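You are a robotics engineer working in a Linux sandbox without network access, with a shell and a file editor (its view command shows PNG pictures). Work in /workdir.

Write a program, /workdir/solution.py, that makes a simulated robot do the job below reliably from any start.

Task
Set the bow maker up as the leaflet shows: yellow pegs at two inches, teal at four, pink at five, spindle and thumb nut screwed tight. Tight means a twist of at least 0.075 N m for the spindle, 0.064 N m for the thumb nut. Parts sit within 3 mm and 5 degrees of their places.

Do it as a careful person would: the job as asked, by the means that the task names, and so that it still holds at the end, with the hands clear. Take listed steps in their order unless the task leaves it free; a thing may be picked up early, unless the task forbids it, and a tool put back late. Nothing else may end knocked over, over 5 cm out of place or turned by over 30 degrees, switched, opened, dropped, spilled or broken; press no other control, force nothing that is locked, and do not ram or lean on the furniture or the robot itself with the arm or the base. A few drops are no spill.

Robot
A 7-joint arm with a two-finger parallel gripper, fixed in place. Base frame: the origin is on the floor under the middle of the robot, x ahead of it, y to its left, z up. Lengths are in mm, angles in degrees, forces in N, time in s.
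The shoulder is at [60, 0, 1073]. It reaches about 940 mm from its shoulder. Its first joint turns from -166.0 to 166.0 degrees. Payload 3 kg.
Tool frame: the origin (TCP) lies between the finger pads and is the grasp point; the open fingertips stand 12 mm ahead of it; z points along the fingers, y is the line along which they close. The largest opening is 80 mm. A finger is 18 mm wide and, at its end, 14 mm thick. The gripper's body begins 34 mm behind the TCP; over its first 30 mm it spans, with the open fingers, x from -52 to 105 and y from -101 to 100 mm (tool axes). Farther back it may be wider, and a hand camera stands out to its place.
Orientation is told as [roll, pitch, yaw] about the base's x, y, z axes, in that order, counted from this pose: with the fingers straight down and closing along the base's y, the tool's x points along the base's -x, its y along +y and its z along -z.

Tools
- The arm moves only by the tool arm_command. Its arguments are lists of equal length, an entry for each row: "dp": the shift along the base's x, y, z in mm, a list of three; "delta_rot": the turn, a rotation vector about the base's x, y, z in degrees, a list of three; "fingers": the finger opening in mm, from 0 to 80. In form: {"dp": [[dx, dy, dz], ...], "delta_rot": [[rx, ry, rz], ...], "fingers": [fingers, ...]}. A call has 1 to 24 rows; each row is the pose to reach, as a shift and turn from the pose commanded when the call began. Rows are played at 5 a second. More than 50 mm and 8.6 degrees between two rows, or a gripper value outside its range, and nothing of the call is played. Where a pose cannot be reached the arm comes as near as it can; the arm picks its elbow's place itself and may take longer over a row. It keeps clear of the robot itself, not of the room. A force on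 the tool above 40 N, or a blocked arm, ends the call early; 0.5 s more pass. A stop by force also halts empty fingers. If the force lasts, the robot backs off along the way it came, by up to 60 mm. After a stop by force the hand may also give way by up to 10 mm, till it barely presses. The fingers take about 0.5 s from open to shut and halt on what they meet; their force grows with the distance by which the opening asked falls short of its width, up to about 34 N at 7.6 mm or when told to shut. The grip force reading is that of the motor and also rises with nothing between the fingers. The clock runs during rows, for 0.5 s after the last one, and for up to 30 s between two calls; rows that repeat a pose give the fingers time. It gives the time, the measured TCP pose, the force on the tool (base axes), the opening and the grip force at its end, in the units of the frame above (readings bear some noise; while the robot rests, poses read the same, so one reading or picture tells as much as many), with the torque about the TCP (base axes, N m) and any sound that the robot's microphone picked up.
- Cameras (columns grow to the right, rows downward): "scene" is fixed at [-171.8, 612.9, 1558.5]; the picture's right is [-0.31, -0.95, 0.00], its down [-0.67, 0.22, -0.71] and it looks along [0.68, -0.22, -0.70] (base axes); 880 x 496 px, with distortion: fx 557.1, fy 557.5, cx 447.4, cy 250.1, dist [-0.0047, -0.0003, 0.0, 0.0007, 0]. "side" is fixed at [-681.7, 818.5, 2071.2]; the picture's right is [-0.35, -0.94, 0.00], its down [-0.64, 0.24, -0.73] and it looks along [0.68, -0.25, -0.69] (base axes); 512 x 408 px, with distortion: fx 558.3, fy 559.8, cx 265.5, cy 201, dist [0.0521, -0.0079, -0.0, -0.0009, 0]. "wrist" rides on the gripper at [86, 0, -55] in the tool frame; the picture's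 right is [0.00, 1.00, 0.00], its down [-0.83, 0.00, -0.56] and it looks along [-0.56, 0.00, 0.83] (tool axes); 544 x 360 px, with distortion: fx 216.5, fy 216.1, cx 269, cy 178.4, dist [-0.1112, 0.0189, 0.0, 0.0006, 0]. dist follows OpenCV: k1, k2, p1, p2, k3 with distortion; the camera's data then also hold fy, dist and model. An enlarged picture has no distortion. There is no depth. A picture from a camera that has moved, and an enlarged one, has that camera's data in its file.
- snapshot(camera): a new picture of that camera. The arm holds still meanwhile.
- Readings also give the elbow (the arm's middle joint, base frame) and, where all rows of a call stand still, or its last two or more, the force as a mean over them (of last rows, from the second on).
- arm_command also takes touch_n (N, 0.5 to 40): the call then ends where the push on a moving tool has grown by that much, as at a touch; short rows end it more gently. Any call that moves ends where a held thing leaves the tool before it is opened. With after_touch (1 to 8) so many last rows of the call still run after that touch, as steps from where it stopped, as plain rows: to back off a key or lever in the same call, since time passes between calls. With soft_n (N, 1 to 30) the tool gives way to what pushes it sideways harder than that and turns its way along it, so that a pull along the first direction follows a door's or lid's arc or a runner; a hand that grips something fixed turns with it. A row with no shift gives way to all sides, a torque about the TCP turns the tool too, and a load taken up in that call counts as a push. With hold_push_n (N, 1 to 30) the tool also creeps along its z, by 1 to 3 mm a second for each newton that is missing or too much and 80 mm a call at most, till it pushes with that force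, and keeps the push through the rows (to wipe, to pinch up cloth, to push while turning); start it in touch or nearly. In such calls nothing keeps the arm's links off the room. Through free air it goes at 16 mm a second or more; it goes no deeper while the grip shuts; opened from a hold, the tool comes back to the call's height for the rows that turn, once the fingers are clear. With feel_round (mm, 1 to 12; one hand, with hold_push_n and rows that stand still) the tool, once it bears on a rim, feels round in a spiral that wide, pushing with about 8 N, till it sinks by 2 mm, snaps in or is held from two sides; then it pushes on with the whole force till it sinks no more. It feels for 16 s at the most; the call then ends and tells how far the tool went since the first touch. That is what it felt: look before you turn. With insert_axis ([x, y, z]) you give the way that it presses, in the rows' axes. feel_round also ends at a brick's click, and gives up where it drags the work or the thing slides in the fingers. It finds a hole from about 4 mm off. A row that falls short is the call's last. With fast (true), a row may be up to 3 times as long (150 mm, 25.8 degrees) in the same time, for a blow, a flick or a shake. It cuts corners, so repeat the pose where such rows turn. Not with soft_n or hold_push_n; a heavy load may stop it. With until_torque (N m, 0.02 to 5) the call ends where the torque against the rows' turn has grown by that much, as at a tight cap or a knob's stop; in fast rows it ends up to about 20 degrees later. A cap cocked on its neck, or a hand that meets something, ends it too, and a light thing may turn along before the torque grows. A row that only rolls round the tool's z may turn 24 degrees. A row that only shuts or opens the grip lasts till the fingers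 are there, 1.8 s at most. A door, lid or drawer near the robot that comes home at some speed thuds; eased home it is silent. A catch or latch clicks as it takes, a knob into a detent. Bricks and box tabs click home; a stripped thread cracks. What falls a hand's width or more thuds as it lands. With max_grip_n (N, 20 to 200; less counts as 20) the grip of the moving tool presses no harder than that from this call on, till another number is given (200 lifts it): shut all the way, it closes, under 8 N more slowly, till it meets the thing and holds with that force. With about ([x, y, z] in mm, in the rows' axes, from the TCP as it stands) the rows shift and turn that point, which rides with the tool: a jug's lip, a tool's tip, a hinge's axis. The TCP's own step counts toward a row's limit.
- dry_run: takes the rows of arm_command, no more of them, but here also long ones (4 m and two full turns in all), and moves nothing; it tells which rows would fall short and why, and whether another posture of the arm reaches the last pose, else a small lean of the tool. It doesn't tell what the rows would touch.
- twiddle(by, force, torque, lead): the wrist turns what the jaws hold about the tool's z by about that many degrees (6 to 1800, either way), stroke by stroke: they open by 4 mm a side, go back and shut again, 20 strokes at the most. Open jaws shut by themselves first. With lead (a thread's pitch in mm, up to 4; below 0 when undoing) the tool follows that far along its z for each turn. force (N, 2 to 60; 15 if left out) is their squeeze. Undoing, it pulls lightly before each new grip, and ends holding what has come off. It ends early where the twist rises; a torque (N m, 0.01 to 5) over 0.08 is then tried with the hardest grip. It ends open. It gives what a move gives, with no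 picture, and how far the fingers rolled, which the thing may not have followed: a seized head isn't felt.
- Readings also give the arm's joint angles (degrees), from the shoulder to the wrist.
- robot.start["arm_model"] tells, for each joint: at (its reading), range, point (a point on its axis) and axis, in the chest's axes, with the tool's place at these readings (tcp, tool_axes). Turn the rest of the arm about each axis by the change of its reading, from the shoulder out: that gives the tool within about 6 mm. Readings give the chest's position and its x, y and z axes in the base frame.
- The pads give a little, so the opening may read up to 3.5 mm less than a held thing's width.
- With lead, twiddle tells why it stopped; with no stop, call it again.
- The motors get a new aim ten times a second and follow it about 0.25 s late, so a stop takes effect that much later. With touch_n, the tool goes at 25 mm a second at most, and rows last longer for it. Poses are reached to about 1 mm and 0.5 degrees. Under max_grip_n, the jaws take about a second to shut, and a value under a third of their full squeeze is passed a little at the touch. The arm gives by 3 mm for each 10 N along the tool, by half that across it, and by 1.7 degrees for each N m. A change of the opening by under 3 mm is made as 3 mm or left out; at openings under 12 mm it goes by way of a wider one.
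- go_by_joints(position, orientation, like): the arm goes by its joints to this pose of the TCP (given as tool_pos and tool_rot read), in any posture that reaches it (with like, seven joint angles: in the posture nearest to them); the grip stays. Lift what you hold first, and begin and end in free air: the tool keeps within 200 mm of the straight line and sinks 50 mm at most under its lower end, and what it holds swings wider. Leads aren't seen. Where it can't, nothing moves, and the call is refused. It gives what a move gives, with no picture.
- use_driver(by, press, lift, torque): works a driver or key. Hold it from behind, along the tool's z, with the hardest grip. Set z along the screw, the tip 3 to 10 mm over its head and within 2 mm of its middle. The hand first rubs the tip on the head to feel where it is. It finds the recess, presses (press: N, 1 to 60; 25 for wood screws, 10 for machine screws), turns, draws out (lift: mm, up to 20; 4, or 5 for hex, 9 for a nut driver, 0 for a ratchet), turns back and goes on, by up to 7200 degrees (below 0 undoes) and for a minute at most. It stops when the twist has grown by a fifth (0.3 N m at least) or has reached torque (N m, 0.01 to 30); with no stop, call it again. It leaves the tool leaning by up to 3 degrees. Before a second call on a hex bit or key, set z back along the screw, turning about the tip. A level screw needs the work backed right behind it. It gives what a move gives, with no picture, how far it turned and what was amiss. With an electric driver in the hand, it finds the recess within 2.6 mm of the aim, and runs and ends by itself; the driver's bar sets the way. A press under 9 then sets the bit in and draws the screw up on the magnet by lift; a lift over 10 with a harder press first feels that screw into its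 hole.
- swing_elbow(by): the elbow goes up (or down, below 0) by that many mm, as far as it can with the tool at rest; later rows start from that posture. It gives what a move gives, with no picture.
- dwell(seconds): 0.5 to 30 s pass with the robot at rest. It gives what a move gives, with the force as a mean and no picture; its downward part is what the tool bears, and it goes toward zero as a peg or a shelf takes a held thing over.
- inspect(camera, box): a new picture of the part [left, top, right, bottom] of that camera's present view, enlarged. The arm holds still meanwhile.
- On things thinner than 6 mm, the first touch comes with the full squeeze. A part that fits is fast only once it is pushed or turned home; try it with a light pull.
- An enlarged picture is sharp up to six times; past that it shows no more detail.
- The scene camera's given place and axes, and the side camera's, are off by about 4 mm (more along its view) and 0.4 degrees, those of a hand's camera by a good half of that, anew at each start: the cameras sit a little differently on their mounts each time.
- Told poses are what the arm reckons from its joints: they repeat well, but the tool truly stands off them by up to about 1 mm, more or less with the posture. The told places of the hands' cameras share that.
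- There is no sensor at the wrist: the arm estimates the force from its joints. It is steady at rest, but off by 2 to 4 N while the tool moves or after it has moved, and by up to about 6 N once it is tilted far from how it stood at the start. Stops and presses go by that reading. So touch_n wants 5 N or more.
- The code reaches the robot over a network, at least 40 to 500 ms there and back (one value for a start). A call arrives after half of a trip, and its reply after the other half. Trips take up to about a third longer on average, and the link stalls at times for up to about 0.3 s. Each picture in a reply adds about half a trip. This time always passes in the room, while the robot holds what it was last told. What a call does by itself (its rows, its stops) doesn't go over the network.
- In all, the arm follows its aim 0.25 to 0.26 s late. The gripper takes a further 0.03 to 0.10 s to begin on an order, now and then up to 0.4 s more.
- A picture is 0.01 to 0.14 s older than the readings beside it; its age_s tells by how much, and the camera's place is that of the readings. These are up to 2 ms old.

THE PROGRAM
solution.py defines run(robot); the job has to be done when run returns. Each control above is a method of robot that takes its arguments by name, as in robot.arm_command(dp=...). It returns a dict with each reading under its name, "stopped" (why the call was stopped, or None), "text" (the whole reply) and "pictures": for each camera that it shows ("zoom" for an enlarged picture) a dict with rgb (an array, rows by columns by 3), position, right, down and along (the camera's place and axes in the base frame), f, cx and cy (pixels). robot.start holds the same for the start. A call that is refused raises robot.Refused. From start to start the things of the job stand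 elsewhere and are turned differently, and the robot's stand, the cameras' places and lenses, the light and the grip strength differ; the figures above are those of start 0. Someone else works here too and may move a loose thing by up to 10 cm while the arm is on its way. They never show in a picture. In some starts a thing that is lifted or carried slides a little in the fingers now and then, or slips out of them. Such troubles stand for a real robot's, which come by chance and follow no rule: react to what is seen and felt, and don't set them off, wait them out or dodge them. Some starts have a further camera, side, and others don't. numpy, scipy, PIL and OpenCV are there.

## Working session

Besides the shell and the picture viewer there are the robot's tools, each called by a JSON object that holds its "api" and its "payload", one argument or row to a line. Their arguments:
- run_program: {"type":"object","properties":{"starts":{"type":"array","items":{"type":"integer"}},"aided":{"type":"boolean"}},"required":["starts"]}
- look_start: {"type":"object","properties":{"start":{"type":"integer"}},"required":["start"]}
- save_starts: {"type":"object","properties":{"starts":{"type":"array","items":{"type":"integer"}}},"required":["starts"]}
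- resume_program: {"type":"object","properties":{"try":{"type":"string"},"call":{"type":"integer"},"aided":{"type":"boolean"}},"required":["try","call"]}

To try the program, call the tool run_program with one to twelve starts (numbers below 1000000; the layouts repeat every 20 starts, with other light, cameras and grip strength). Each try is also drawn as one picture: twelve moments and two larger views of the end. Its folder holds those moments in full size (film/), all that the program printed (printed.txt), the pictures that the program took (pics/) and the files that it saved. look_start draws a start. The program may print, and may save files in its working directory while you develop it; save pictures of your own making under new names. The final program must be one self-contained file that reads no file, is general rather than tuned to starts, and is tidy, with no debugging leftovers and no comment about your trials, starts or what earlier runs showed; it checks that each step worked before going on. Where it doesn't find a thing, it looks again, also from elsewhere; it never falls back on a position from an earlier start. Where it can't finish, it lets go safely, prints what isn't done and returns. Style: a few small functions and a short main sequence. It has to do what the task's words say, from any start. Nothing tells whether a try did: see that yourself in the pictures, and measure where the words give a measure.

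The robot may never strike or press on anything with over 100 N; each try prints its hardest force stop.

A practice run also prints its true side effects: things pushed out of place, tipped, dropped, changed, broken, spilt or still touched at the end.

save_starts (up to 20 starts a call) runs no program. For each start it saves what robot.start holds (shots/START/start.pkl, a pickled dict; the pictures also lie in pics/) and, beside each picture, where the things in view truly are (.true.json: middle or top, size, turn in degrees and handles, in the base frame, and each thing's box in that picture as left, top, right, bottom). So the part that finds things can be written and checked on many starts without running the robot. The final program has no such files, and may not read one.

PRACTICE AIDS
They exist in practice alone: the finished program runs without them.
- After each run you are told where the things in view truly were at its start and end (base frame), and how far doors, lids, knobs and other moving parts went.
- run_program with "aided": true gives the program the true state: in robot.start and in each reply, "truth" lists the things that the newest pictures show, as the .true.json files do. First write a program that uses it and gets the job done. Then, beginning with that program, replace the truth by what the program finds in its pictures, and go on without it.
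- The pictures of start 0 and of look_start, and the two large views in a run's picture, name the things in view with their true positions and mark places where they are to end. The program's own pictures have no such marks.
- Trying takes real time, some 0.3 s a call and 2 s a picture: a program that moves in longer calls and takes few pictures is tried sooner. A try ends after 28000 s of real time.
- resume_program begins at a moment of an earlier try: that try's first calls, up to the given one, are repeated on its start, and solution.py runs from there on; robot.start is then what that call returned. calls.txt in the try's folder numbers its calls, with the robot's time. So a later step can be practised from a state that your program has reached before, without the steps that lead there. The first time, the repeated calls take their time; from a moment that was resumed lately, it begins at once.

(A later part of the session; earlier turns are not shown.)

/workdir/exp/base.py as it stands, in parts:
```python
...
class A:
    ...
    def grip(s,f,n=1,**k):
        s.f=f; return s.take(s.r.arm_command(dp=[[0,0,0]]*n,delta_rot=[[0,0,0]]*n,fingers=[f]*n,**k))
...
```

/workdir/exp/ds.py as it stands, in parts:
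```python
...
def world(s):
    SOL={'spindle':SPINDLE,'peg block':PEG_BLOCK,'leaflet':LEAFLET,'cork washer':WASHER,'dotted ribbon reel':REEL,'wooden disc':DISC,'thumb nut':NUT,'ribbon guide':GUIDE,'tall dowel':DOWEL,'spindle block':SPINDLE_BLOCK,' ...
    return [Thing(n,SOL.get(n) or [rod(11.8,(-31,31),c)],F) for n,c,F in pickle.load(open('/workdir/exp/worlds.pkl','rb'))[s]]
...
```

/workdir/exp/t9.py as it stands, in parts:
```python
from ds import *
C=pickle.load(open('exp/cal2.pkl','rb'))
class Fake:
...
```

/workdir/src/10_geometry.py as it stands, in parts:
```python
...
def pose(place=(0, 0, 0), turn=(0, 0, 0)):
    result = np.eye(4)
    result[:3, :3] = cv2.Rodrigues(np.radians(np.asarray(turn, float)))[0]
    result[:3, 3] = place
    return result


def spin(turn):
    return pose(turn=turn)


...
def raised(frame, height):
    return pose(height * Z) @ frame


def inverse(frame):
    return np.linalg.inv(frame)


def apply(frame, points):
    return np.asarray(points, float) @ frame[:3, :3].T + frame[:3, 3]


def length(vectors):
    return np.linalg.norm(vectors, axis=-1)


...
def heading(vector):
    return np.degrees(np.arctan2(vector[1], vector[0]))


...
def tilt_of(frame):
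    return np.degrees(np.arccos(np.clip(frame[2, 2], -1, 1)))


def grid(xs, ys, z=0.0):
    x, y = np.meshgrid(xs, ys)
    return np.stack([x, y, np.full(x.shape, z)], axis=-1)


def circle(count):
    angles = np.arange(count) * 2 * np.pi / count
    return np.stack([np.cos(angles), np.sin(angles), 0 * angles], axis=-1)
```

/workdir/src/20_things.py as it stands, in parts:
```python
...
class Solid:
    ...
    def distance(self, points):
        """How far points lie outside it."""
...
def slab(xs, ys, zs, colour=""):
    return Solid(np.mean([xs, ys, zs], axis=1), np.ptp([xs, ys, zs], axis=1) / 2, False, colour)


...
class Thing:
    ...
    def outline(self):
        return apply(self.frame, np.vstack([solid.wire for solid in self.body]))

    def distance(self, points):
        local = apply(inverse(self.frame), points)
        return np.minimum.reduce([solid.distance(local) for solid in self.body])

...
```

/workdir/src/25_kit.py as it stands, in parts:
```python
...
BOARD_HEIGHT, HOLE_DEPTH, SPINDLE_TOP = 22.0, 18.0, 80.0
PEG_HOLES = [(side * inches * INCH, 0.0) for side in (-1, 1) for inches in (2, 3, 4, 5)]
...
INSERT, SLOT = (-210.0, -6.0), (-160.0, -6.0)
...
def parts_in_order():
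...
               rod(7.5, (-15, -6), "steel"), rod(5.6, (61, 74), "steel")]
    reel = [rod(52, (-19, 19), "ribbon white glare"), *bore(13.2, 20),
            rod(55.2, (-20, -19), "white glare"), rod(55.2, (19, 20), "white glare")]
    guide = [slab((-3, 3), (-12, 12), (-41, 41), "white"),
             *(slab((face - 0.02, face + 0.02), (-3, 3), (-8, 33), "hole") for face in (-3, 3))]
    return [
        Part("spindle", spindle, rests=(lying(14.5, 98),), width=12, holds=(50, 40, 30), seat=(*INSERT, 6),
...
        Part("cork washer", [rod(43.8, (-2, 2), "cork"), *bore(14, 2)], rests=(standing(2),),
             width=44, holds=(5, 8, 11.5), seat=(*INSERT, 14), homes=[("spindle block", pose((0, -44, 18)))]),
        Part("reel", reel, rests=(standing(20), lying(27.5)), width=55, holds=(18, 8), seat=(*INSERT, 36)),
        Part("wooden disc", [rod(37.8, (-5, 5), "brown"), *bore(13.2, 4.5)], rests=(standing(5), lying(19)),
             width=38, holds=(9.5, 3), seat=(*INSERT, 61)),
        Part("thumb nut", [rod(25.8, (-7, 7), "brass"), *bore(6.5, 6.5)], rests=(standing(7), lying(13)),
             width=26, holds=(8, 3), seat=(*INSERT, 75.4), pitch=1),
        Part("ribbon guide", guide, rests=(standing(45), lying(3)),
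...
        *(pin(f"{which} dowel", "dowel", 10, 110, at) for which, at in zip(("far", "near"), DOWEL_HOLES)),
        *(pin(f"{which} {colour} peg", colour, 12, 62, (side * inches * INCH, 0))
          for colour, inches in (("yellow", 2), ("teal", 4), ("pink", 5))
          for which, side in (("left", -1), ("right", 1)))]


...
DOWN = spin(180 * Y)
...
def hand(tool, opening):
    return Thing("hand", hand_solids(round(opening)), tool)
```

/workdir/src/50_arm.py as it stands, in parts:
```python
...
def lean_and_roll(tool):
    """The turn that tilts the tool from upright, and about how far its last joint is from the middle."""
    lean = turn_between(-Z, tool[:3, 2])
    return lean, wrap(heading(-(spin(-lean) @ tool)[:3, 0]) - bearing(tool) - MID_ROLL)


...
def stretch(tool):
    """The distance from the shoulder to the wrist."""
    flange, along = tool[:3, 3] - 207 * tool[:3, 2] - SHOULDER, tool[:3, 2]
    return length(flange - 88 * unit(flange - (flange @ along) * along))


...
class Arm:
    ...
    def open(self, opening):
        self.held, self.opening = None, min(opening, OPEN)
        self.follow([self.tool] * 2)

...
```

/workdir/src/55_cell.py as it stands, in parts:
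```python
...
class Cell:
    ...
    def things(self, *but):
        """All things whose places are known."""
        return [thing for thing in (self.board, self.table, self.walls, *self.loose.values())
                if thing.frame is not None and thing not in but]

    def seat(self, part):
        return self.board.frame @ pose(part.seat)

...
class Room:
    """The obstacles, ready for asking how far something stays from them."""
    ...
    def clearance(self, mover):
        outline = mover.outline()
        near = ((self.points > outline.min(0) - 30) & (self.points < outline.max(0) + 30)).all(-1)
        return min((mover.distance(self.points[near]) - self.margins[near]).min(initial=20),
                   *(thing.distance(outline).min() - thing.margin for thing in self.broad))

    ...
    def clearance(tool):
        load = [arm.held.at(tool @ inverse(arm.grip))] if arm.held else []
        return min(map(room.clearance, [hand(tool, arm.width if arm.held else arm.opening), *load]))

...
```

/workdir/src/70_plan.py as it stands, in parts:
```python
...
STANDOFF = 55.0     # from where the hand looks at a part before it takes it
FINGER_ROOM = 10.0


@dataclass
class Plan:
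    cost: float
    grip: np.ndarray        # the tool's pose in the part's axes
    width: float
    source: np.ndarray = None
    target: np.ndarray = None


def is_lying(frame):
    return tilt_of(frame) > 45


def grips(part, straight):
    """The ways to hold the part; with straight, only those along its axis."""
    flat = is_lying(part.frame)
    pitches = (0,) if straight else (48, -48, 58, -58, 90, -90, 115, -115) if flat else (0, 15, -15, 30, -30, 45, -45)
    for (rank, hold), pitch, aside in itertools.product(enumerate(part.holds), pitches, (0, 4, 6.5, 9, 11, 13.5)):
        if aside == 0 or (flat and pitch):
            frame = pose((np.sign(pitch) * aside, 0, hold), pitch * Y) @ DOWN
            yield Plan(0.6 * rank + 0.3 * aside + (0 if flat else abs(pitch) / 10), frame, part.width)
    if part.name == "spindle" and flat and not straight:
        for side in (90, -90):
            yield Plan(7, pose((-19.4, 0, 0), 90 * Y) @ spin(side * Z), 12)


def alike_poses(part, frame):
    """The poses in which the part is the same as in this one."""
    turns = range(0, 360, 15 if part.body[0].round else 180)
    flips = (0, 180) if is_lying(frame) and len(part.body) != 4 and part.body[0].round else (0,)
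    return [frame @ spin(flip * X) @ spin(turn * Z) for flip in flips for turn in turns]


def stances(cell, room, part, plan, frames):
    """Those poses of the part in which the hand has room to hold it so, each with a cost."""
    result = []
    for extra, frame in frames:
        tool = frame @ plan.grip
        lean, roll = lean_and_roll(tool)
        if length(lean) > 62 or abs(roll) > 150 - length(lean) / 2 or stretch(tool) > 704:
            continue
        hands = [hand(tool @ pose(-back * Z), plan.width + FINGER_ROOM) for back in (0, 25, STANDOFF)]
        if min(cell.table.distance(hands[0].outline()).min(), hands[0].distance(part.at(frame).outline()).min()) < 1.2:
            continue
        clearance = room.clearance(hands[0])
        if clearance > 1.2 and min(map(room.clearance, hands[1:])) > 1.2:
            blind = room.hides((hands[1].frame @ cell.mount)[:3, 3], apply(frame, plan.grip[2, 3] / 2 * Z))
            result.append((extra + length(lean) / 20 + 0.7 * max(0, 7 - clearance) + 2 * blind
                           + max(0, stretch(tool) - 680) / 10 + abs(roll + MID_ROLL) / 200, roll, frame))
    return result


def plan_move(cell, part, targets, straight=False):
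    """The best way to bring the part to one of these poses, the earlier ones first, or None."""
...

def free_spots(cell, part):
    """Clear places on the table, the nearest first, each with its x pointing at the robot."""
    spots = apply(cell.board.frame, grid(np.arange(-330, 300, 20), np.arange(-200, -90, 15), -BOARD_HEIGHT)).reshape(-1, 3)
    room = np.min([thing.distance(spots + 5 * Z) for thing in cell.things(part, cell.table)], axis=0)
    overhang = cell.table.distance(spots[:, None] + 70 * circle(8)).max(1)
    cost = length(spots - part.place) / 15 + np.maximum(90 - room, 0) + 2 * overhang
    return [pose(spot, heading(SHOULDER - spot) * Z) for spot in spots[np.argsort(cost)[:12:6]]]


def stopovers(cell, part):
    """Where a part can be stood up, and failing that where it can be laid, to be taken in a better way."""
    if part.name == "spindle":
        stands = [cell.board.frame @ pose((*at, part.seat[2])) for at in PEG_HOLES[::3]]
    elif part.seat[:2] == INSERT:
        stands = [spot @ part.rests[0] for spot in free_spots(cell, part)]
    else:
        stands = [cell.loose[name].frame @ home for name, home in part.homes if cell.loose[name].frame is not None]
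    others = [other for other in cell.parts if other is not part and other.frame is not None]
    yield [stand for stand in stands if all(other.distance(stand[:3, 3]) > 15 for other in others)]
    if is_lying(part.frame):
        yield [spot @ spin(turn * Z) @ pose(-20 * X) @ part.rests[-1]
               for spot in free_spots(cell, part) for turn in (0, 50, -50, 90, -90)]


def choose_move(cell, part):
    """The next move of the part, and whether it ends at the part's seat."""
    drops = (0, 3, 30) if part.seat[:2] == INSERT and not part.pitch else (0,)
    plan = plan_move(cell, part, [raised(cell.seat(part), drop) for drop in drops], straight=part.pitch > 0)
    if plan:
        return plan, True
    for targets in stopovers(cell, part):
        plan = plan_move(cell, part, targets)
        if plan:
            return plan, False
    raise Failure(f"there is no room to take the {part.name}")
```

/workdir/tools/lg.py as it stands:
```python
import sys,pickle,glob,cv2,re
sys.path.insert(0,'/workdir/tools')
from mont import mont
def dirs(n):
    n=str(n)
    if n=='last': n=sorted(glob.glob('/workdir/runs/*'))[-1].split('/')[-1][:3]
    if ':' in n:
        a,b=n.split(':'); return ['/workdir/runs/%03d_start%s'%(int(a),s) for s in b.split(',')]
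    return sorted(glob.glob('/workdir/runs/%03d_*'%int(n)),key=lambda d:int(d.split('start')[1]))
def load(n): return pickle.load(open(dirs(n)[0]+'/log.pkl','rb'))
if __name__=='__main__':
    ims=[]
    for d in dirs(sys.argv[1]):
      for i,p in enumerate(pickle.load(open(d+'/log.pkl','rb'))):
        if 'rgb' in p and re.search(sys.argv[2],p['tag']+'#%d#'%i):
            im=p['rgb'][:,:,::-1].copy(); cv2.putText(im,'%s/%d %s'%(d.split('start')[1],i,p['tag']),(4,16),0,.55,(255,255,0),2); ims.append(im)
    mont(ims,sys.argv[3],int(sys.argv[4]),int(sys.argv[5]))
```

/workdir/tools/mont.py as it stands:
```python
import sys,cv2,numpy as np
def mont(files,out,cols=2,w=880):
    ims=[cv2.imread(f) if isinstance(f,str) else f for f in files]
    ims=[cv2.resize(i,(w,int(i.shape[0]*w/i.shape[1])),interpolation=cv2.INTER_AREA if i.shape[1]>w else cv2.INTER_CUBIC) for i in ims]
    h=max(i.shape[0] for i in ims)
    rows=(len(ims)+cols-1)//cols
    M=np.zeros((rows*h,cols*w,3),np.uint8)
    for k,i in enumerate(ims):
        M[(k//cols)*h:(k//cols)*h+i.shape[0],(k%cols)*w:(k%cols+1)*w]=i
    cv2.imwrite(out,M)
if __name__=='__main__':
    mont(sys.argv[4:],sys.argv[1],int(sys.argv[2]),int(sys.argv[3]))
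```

```bash
cd /workdir && cat > exp/t10.py <<'E'
from ds import *
C=pickle.load(open('exp/cal2.pkl','rb'))
for s in (3,8,12,14):
    W=[replace(t,margin=6*(t.name=='leaflet')) for t in world(s)]; B=C[s][0]
    for t in W:
        if 'block' in t.name: t.frame=raised(t.frame,-8)
    sp=[t for t in W if t.name=='spindle'][0]; part=parts_in_order()[0].at(sp.frame); O=[t for t in W if t is not sp]+[Thing('table',[slab((-500,500),(-300,300),(-80,-22))],B)]
    print(s,apply(inverse(B)@sp.frame,[[0,0,0],[0,0,74]]),apply(inverse(B),[t for t in W if t.name=='leaflet'][0].place)); R=[]
    rooms=[(t.name,Room([t,O[-1].at(raised(B,-500))])) for t in O if length(t.place-sp.place)<330 or t.name=='table']
    for g in grips(part,False):
        for k,F in enumerate(alike_poses(part,part.frame)):
            T=F@g.grip; lean,roll=lean_and_roll(T)
            if length(lean)>62 or abs(roll)>150-length(lean)/2: continue
            h=hand(T,22); c=min([(r.clearance(h),n) for n,r in rooms]+[(h.distance(part.outline()).min(),'self')])
            R.append((round(c[0],1),c[1],g.grip[0,3],g.grip[2,3],round(np.degrees(np.arctan2(-g.grip[0,2],-g.grip[2,2]))),k*15,round(length(lean)),round(roll),round(stretch(T))))
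    for r in sorted(R,reverse=True)[:7]: print('   ',*r)
E
python3 exp/t10.py
```

```text
3 [[-275.18   50.49   -6.89]
 [-202.23   43.55  -17.19]] [ 65.3  169.76 -22.  ]
    1.6 self -19.4 0.0 -90 345 17 115 717
    1.6 self -19.4 0.0 -90 345 17 -65 717
    1.6 self -19.4 0.0 -90 330 31 117 776
    1.6 self -19.4 0.0 -90 330 31 -63 776
    1.4 self -19.4 0.0 -90 315 46 -61 835
    0.1 board -19.4 0.0 -90 0 8 113 662
    0.1 board -19.4 0.0 -90 0 8 -67 662
8 [[-94.79  94.12  -7.89]
 [-56.66 156.7  -18.19]] [-51.33 166.81 -22.  ]
    -2.7 board -13.5 30.0 -115 15 22 -79 497
    -5.0 board -11.0 30.0 -115 15 22 -79 498
    -5.9 table -13.5 30.0 -90 30 31 -68 537
    -6.0 board -6.5 30.0 -115 15 22 -80 499
    -6.1 board -9.0 30.0 -115 15 22 -79 498
    -6.3 table -4.0 30.0 -115 15 22 -80 500
    -6.4 leaflet -13.5 40.0 -115 15 22 -79 505
12 [[-193.37   87.29   -7.89]
 [-264.01   67.78  -18.19]] [-75.5  135.39 -22.  ]
    1.6 self -19.4 0.0 -90 345 17 -31 567
    1.4 self -19.4 0.0 -90 0 8 -33 614
    -8.1 board -13.5 40.0 -58 345 42 42 571
    -9.1 board 13.5 40.0 90 150 31 -122 535
    -9.1 board -13.5 40.0 -90 330 31 58 535
    -9.4 board 13.5 30.0 90 150 31 -121 537
    -9.4 board -13.5 30.0 -90 330 31 59 537
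14 [[-101.39   81.08   -7.89]
 [-172.5    98.8   -18.19]] [-171.85  153.69  -22.  ]
    1.6 self -19.4 0.0 -90 345 17 -60 457
    1.6 self -19.4 0.0 -90 330 31 119 427
    1.4 self -19.4 0.0 -90 0 8 -60 504
    1.4 leaflet -19.4 0.0 -90 345 17 120 457
    -4.5 leaflet -13.5 30.0 -115 345 22 39 458
    -5.6 leaflet -11.0 30.0 -115 345 22 39 459
    -6.7 leaflet -11.0 40.0 -115 345 22 38 462
```

```bash
cd /workdir && python3 - <<'E'
p='/workdir/src/70_plan.py'; s=open(p).read()
a=s.index('FINGER_ROOM = 10.0'); b=s.index('def alike_poses')
s=s[:a]+'''

@dataclass
class Plan:
    cost: float
    grip: np.ndarray        # the tool's pose in the part's axes
    width: float
    opening: float
    source: np.ndarray = None
    target: np.ndarray = None


def is_lying(frame):
    return tilt_of(frame) > 45


def grip_at(hold, pitch, aside=0.0):
    """Fingers across the part's axis, pitched from pointing along it and drawn aside from it."""
    return pose((np.sign(pitch) * aside, 0, hold), pitch * Y) @ DOWN


def grips(part, straight):
    """The ways to hold the part; with straight, only those along its axis."""
    holds = [(0.6 * rank, hold, part.width) for rank, hold in enumerate(part.holds)]
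    if straight or not is_lying(part.frame):
        ways = [(cost + abs(pitch) / 10, grip_at(hold, pitch), width) for cost, hold, width in holds
                for pitch in ((0,) if straight else (0, 15, -15, 30, -30, 45, -45))]
    else:
        collar = part.name == "spindle"
        ways = [(cost + 0.3 * aside, grip_at(hold, side * pitch, aside), width)
                for cost, hold, width in holds + [(2, 0, 28 if collar else part.width)]
                for pitch in (48, 58, 90, 115, 135) for side in (1, -1) for aside in (1, 6.5, 9, 11, 13.5)]
        ways += [(7 + abs(shift) / 4, pose((-19.4, shift, 0), 90 * Y) @ spin(side * Z), 12)
                 for side in (90, -90) for shift in (0, -5, 5) if collar]
    return [Plan(cost + extra, grip, width, width + play) for cost, grip, width in ways for extra, play in ((0, 10), (3, 6))]


'''+s[b:]
s=s.replace("plan.width + FINGER_ROOM","plan.opening")
a=s.index('def free_spots'); b=s.index('def choose_move')
s=s[:a]+'''def free_spots(cell, part):
    """Clear places on the table, the nearest first, each with its x pointing at the robot."""
    spots = apply(cell.board.frame, grid(np.arange(-420, 420, 20), np.arange(-200, -90, 15), -BOARD_HEIGHT)).reshape(-1, 3)
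    room = np.min([thing.distance(spots + 5 * Z) for thing in cell.things(part, cell.table)], axis=0)
    overhang = cell.table.distance(spots[:, None] + 70 * circle(8)).max(1)
    chosen = []
    for spot in spots[np.argsort(length(spots - part.place) / 15 + np.maximum(85 - room, 0) + 2 * overhang)]:
        if all(length(spot - other) > 50 for other in chosen):
            chosen.append(spot)
    return [pose(spot, heading(SHOULDER - spot) * Z) for spot in chosen[:5]]


def stands(cell, part):
    """Free places where the part can be stood upright for a moment."""
    if part.name == "spindle":
        frames = [cell.board.frame @ pose((*at, part.seat[2])) for at in PEG_HOLES[::3]]
    elif part.seat[:2] == INSERT:
        frames = [spot @ part.rests[0] for spot in free_spots(cell, part)]
    else:
        frames = [cell.loose[name].frame @ home for name, home in part.homes if cell.loose[name].frame is not None]
    others = [other for other in cell.things(part) if isinstance(other, Part)]
    return [frame for frame in frames if all(other.distance(part.at(frame).outline()).min() > 8 for other in others)]


def beds(cell, part):
    """Free places where the part can be laid down so that a leaning hand can take it."""
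    room, found = Room(cell.things(part, cell.table)), []
    leaning = [Plan(0, grip_at(part.holds[0], pitch, 13.5), part.width, part.width + 20) for pitch in (48, -48)]
    for (rank, spot), turn in itertools.product(enumerate(free_spots(cell, part)), (0, 45, -45, 80, -80)):
        bed = spot @ spin(turn * Z) @ part.rests[-1]
        bed = pose((bed[:3, 3] - part.at(bed).outline().mean(0)) * [1, 1, 0]) @ bed
        costs = [stance[0] for plan in leaning
                 for stance in stances(cell, room, part, plan, [(0, bed), (0, bed @ spin(180 * Z))])]
        if costs and room.clearance(part.at(bed)) > 15:
            found.append((min(costs) + 0.3 * rank, bed))
    return [bed for _, bed in sorted(found, key=lambda each: each[0])[:6]]


'''+s[b:]
s=s.replace('''    for targets in stopovers(cell, part):
        plan = plan_move(cell, part, targets)''','''    for stopovers in (stands, beds) if is_lying(part.frame) else (stands,):
        plan = plan_move(cell, part, stopovers(cell, part))''')
open(p,'w').write(s)
p='/workdir/src/25_kit.py'; s=open(p).read()
s=s.replace("holds=(5, 8, 11.5)","holds=(7.5, 11.4)").replace("holds=(9.5, 3)","holds=(9.5, 11.5)").replace("holds=(8, 3)","holds=(8, 10)").replace("holds=(50, 40, 30)","holds=(50, 38, 24)")
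open(p,'w').write(s)
E
(python3 exp/t9.py 12:1,2,3,5,6,8 5.5 > v/o1.txt & python3 exp/t9.py 12:10,12,14,15,16,18 5.5 > v/o2.txt; wait; cat v/o1.txt v/o2.txt | grep -v missing)
```

```text
    s c4.9 g6,38 8/-68>8/-45 z822 | s c8.2 g9,50 40/-45>57/14 z849 22
    s c12.2 g-19,0 7/-137>7/45 z865 | s c8.2 g9,50 40/-45>57/-103 z849 21
    s c4.1 g1,0 8/25>8/-45 z801 | s c8.2 g9,50 40/-45>57/14 z849 19
    s c5.7 g6,38 17/97>16/-45 z802 | s c8.2 g9,50 40/-45>57/-103 z850 26
    s c4.3 g6,24 8/-75>8/-45 z790 | s c8.0 g9,50 50/-45>47/-86 z850 23
    s c7.8 g-6,0 17/-81>17/135 z827 | s c8.0 g9,50 40/-44>57/-87 z849 24
    s c9.8 g-19,0 16/24>7/-135 z805 | s c8.1 g9,50 50/-45>48/0 z850 23
    s c9.1 g-19,0 16/-30>7/45 z805 | s c8.0 g9,50 50/-45>48/-83 z850 24
    s c8.9 g-19,0 7/-60>7/45 z805 | s c7.9 g9,50 40/-45>58/-72 z849 24
    s c3.3 g1,0 8/-21>8/-45 z786 | s c8.2 g9,50 50/-45>47/14 z849 | fd c7.8 g0,42 30/-12>29/-27 z907 | nd c6.2 g0,42 30/-32>29/-26 z872 23
    s c7.2 g11,24 16/97>8/-45 z809 | s c8.1 g9,50 50/-45>47/0 z850 26
    s c5.9 g14,50 16/-103>8/-45 z828 | s c8.0 g9,50 40/-45>57/0 z850 20
```

```bash
cd /workdir; ls; cat build.sh; wc -l src/*; cat src/10_geometry.py src/20_things.py src/25_kit.py
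```

```text
build.sh
dev
exp
pics
runs
shots
solution.py
src
start0
tools
v
#!/bin/bash
cd /workdir
python3 - "$@" <<'P'
import sys,glob
parts=[open(f).read().strip('\n') for f in sorted(glob.glob('src/*.py'))+sys.argv[1:]]
open('solution.py','w').write('\n\n\n'.join(parts)+'\n')
P
python3 -c "import solution"
   88 src/10_geometry.py
  117 src/20_things.py
   93 src/25_kit.py
   62 src/30_view.py
   76 src/40_edges.py
  129 src/45_colour.py
   86 src/50_arm.py
   88 src/55_cell.py
  167 src/60_survey.py
  134 src/70_plan.py
 1040 total
"""Sets the bow maker up as its leaflet shows. Lengths are in mm, angles in degrees."""
import contextlib
import functools
import itertools
from dataclasses import dataclass, replace

import cv2
import numpy as np
from scipy.ndimage import gaussian_filter1d
from scipy.spatial.transform import Rotation


class Failure(Exception):
    """A step did not work."""


# ---------------------------------------------------------------- poses (4 x 4 matrices)

X, Y, Z = np.eye(3)


def pose(place=(0, 0, 0), turn=(0, 0, 0)):
    result = np.eye(4)
    result[:3, :3] = cv2.Rodrigues(np.radians(np.asarray(turn, float)))[0]
    result[:3, 3] = place
    return result


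def spin(turn):
    return pose(turn=turn)


def placed(frame, place):
    result = frame.copy()
    result[:3, 3] = place
    return result


def raised(frame, height):
    return pose(height * Z) @ frame


def inverse(frame):
    return np.linalg.inv(frame)


def apply(frame, points):
    return np.asarray(points, float) @ frame[:3, :3].T + frame[:3, 3]


def length(vectors):
    return np.linalg.norm(vectors, axis=-1)


def unit(vectors):
    return vectors / np.maximum(length(vectors), 1e-9)[..., None]


def heading(vector):
    return np.degrees(np.arctan2(vector[1], vector[0]))


def wrap(angle):
    return (angle + 180) % 360 - 180


def turn_of(frame):
    return Rotation.from_matrix(frame[:3, :3]).as_rotvec(degrees=True)


def turn_between(start, end):
    """The least turn that takes one direction to another."""
    axis = np.cross(start, end)
    return unit(axis) * np.degrees(np.arctan2(length(axis), start @ end))


def tilt_of(frame):
    return np.degrees(np.arccos(np.clip(frame[2, 2], -1, 1)))


def grid(xs, ys, z=0.0):
    x, y = np.meshgrid(xs, ys)
    return np.stack([x, y, np.full(x.shape, z)], axis=-1)


def circle(count):
    angles = np.arange(count) * 2 * np.pi / count
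    return np.stack([np.cos(angles), np.sin(angles), 0 * angles], axis=-1)
# ---------------------------------------------------------------- shapes

CORNERS = np.array(list(itertools.product((-1, 0, 1), repeat=3)))


@dataclass(frozen=True, eq=False)
class Solid:
    """A box, or a cylinder round z, in the axes of the thing that it belongs to."""
    middle: np.ndarray
    half: np.ndarray
    round: bool
    colour: str

    def distance(self, points):
        """How far points lie outside it."""
        local = np.abs(points - self.middle)
        if self.round:
            gaps = [np.hypot(local[..., 0], local[..., 1]) - self.half[0], local[..., 2] - self.half[2]]
        else:
            gaps = [local[..., axis] - self.half[axis] for axis in range(3)]
        return np.sqrt(sum(np.maximum(gap, 0) ** 2 for gap in gaps)) + np.minimum(np.maximum.reduce(gaps), 0)

    def entry(self, eye, rays):
        """At which multiple of each ray from the eye it is met (infinity for a miss)."""
        start, rays = eye - self.middle, rays + 1e-9
        ends = (-self.half - start) / rays, (self.half - start) / rays
        near, far = np.minimum(*ends).max(-1), np.maximum(*ends).min(-1)
        if self.round:
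            a, b = (rays[..., :2] ** 2).sum(-1), rays[..., :2] @ start[:2]
            root = np.sqrt(np.maximum(b * b - a * (start[:2] @ start[:2] - self.half[0] ** 2), 0))
            near, far = np.maximum(near, (-b - root) / a), np.minimum(far, (root - b) / a)
        return np.where((near < far) & (near > 0), near, np.inf)

    def edges(self, step, eye=None):
        """Points on its edges and their directions; a cylinder's flanks are those seen from the eye."""
        if self.round:
            radius, rise = self.half[0], self.half[2] * Z
            rim = circle(max(12, int(2 * np.pi * radius / step)))
            points, along = [rim * radius - rise, rim * radius + rise], [np.cross(Z, rim)] * 2
            flanks = circle(8)
            if eye is not None:
                toward = (eye - self.middle) * [1, 1, 0]
                angle = np.degrees(np.arccos(radius / max(length(toward), radius)))
                flanks = [apply(spin(side * angle * Z), unit(toward)) for side in (-1, 1)]
            lines = [(radius * flank, rise) for flank in flanks]
        else:
            points, along = [], []
            lines = [(np.roll([0, a, b], axis) * self.half, np.roll(X, axis) * self.half)
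                     for axis in range(3) for a in (-1, 1) for b in (-1, 1)]
        for middle, reach in lines:
            shares = np.linspace(-1, 1, 2 * round(2 * length(reach) / step) + 1)[1::2]
            points.append(middle + shares[:, None] * reach)
            along.append(np.tile(unit(reach), (len(shares), 1)))
        return np.vstack(points) + self.middle, np.vstack(along)

    def wire(self):
        corners = np.zeros((0, 3)) if self.round else self.middle + self.half * CORNERS
        return np.vstack([self.edges(3 + self.half.max() / 12)[0], corners])

    def filling(self, count):
        """Up to so many points, spread evenly through it."""
        shares = (np.arange(count)[:, None] * [0.81917, 0.67104, 0.5497] + 0.5) % 1
        points = self.middle + (2 * shares - 1) * self.half
        return points[self.distance(points) < 0]


def slab(xs, ys, zs, colour=""):
    return Solid(np.mean([xs, ys, zs], axis=1), np.ptp([xs, ys, zs], axis=1) / 2, False, colour)


def rod(width, zs, colour="", x=0.0, y=0.0):
    return Solid(np.array([x, y, np.mean(zs)]), np.array([width, width, np.ptp(zs)]) / 2, True, colour)


def hole(width, z, x=0.0, y=0.0):
    return rod(width, (z - 0.02, z + 0.02), "hole", x, y)


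def bore(width, end):
    return hole(width, -end), hole(width, end)


@dataclass(eq=False)
class Thing:
    name: str
    solids: list
    frame: np.ndarray = None
    rests: tuple = ()       # its poses over whatever it can stand or lie on
    load: tuple = ()        # the look of what stands in it, to know it by
    margin: float = 0.0     # room to leave round it, on top of the usual
    homes: tuple = ()       # where it may be kept: a block's name and a pose in it
    faces_robot: bool = False
    fixed: bool = False     # fitted to the board

    def at(self, frame):
        return replace(self, frame=frame)

    @property
    def place(self):
        return self.frame[:3, 3]

    @property
    def body(self):
        return [solid for solid in self.solids if solid.colour != "hole"]

    def outline(self):
        return apply(self.frame, np.vstack([solid.wire for solid in self.body]))

    def distance(self, points):
        local = apply(inverse(self.frame), points)
        return np.minimum.reduce([solid.distance(local) for solid in self.body])

    def entries(self, eye, rays):
        back = inverse(self.frame)
        eye, rays = apply(back, eye), rays @ self.frame[:3, :3]
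        return np.array([solid.entry(eye, rays) for solid in self.body])
# ---------------------------------------------------------------- the kit
# The board's axes: x along it, y away from its figures, z up, from the point on its top between the dowel holes.

INCH = 25.4
BOARD_HEIGHT, HOLE_DEPTH, SPINDLE_TOP = 22.0, 18.0, 80.0
PEG_HOLES = [(side * inches * INCH, 0.0) for side in (-1, 1) for inches in (2, 3, 4, 5)]
DOWEL_HOLES = [(0.0, 10.5), (0.0, -10.5)]
SOCKETS = list(itertools.product((-21, 21), (-66, -22, 22, 66)))
INSERT, SLOT = (-210.0, -6.0), (-160.0, -6.0)
BOARD = [slab((-252, 148), (-51, 39), (-BOARD_HEIGHT, 0), "wood"),
         *(slab((x - 11, x + 11), (-73, 61), (-BOARD_HEIGHT, -19)) for x in (-204, 100)),
         slab((-163.6, -156.4), (-18.5, 6.5), (-0.52, -0.48), "hole"), hole(15, 0, *INSERT),
         *(hole(12.5, -0.5, *at) for at in PEG_HOLES), *(hole(10.5, -0.5, *at) for at in DOWEL_HOLES)]


@dataclass(eq=False)
class Part(Thing):
    width: float = 0.0      # between the fingers
    holds: tuple = ()       # where it is taken, along its axis
    seat: tuple = ()        # where it belongs, in the board's axes
    pitch: float = 0.0      # of its thread, if it has one


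def standing(height):
    return pose(height * Z)


def lying(height, tilt=90):
    return pose(height * Z, tilt * Y)


def surroundings():
    leaflet = [slab((-210, 210), (0, 3), (0, 302), "print"),
               *(slab((-210, 210), (3, 135 - 0.45 * z), (z, z + 75)) for z in (0, 75, 150, 225))]
    return [Thing("leaflet", leaflet, rests=(spin(-14 * X),), margin=6, faces_robot=True),
            Thing("peg block", [slab((-40, 40), (-88, 88), (-8, 8), "wood")], rests=(standing(8),),
                  load=[rod(12, (8, 58), "yellow teal pink dowel", *at) for at in SOCKETS]),
            Thing("spindle block", [slab((-40, 40), (-70, 70), (-8, 8), "wood"), rod(10.6, (8, 24), "wood", 0, -44),
                                    hole(9, 8, 0, 44)], rests=(standing(8),),
                  load=[rod(44, (16, 20), "cork", 0, -44), slab((-12, 12), (-1, 5), (8, 78), "white")])]


def pin(name, colour, width, tall, at):
    half = tall / 2
    return Part(name, [rod(width - 0.2, (-half, half), colour)], rests=(standing(half + 4), lying(width / 2)),
                width=width, holds=(half - 13, half - 7, half - 22), seat=(*at, half - HOLE_DEPTH),
                homes=[("peg block", pose((*socket, half - 4))) for socket in SOCKETS])


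def parts_in_order():
    spindle = [rod(27.6, (-6, 6), "brass"), rod(12, (6, 61), "steel glare"),
               rod(7.5, (-15, -6), "steel"), rod(5.6, (61, 74), "steel")]
    reel = [rod(52, (-19, 19), "ribbon white glare"), *bore(13.2, 20),
            rod(55.2, (-20, -19), "white glare"), rod(55.2, (19, 20), "white glare")]
    guide = [slab((-3, 3), (-12, 12), (-41, 41), "white"),
             *(slab((face - 0.02, face + 0.02), (-3, 3), (-8, 33), "hole") for face in (-3, 3))]
    return [
        Part("spindle", spindle, rests=(lying(14.5, 98),), width=12, holds=(50, 38, 24), seat=(*INSERT, 6),
             pitch=1.25),
        Part("cork washer", [rod(43.8, (-2, 2), "cork"), *bore(14, 2)], rests=(standing(2),),
             width=44, holds=(7.5, 11.4), seat=(*INSERT, 14), homes=[("spindle block", pose((0, -44, 18)))]),
        Part("reel", reel, rests=(standing(20), lying(27.5)), width=55, holds=(18, 8), seat=(*INSERT, 36)),
        Part("wooden disc", [rod(37.8, (-5, 5), "brown"), *bore(13.2, 4.5)], rests=(standing(5), lying(19)),
             width=38, holds=(9.5, 11.5), seat=(*INSERT, 61)),
        Part("thumb nut", [rod(25.8, (-7, 7), "brass"), *bore(6.5, 6.5)], rests=(standing(7), lying(13)),
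             width=26, holds=(8, 10), seat=(*INSERT, 75.4), pitch=1),
        Part("ribbon guide", guide, rests=(standing(45), lying(3)),
             width=24, holds=(28, 35, 18), seat=(*SLOT, 41 - HOLE_DEPTH),
             homes=[("spindle block", pose((0, 2, 37), 90 * Z))]),
        *(pin(f"{which} dowel", "dowel", 10, 110, at) for which, at in zip(("far", "near"), DOWEL_HOLES)),
        *(pin(f"{which} {colour} peg", colour, 12, 62, (side * inches * INCH, 0))
          for colour, inches in (("yellow", 2), ("teal", 4), ("pink", 5))
          for which, side in (("left", -1), ("right", 1)))]


# ---------------------------------------------------------------- the hand, in the tool's axes

DOWN = spin(180 * Y)
OPEN = 80.0
CAMERA = pose((85.6, 0, -54.7), -34.2 * Y) @ spin(90 * Z)
HAND_BODY = [slab((-24, 24), (-105, 105), (-70, -32.5)), slab((-35, 35), (-105, 105), (-108, -62)),
             slab((-56, -25), (-20, 20), (-82, -41)), slab((70, 112), (-17, 17), (-88, -44)),
             slab((28, 78), (-17, 17), (-108, -65)), rod(98, (-150, -108)), rod(150, (-290, -150))]


@functools.cache
def hand_solids(opening):
    return HAND_BODY + [slab((-half, half), side * (opening / 2 + np.array(ys)), zs) for side in (-1, 1)
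                        for half, ys, zs in ((9, (0, 14), (-7, 12)), (10, (4, 21), (-17, -7)), (11, (9, 27), (-34, -17)))]


def hand(tool, opening):
    return Thing("hand", hand_solids(round(opening)), tool)
```

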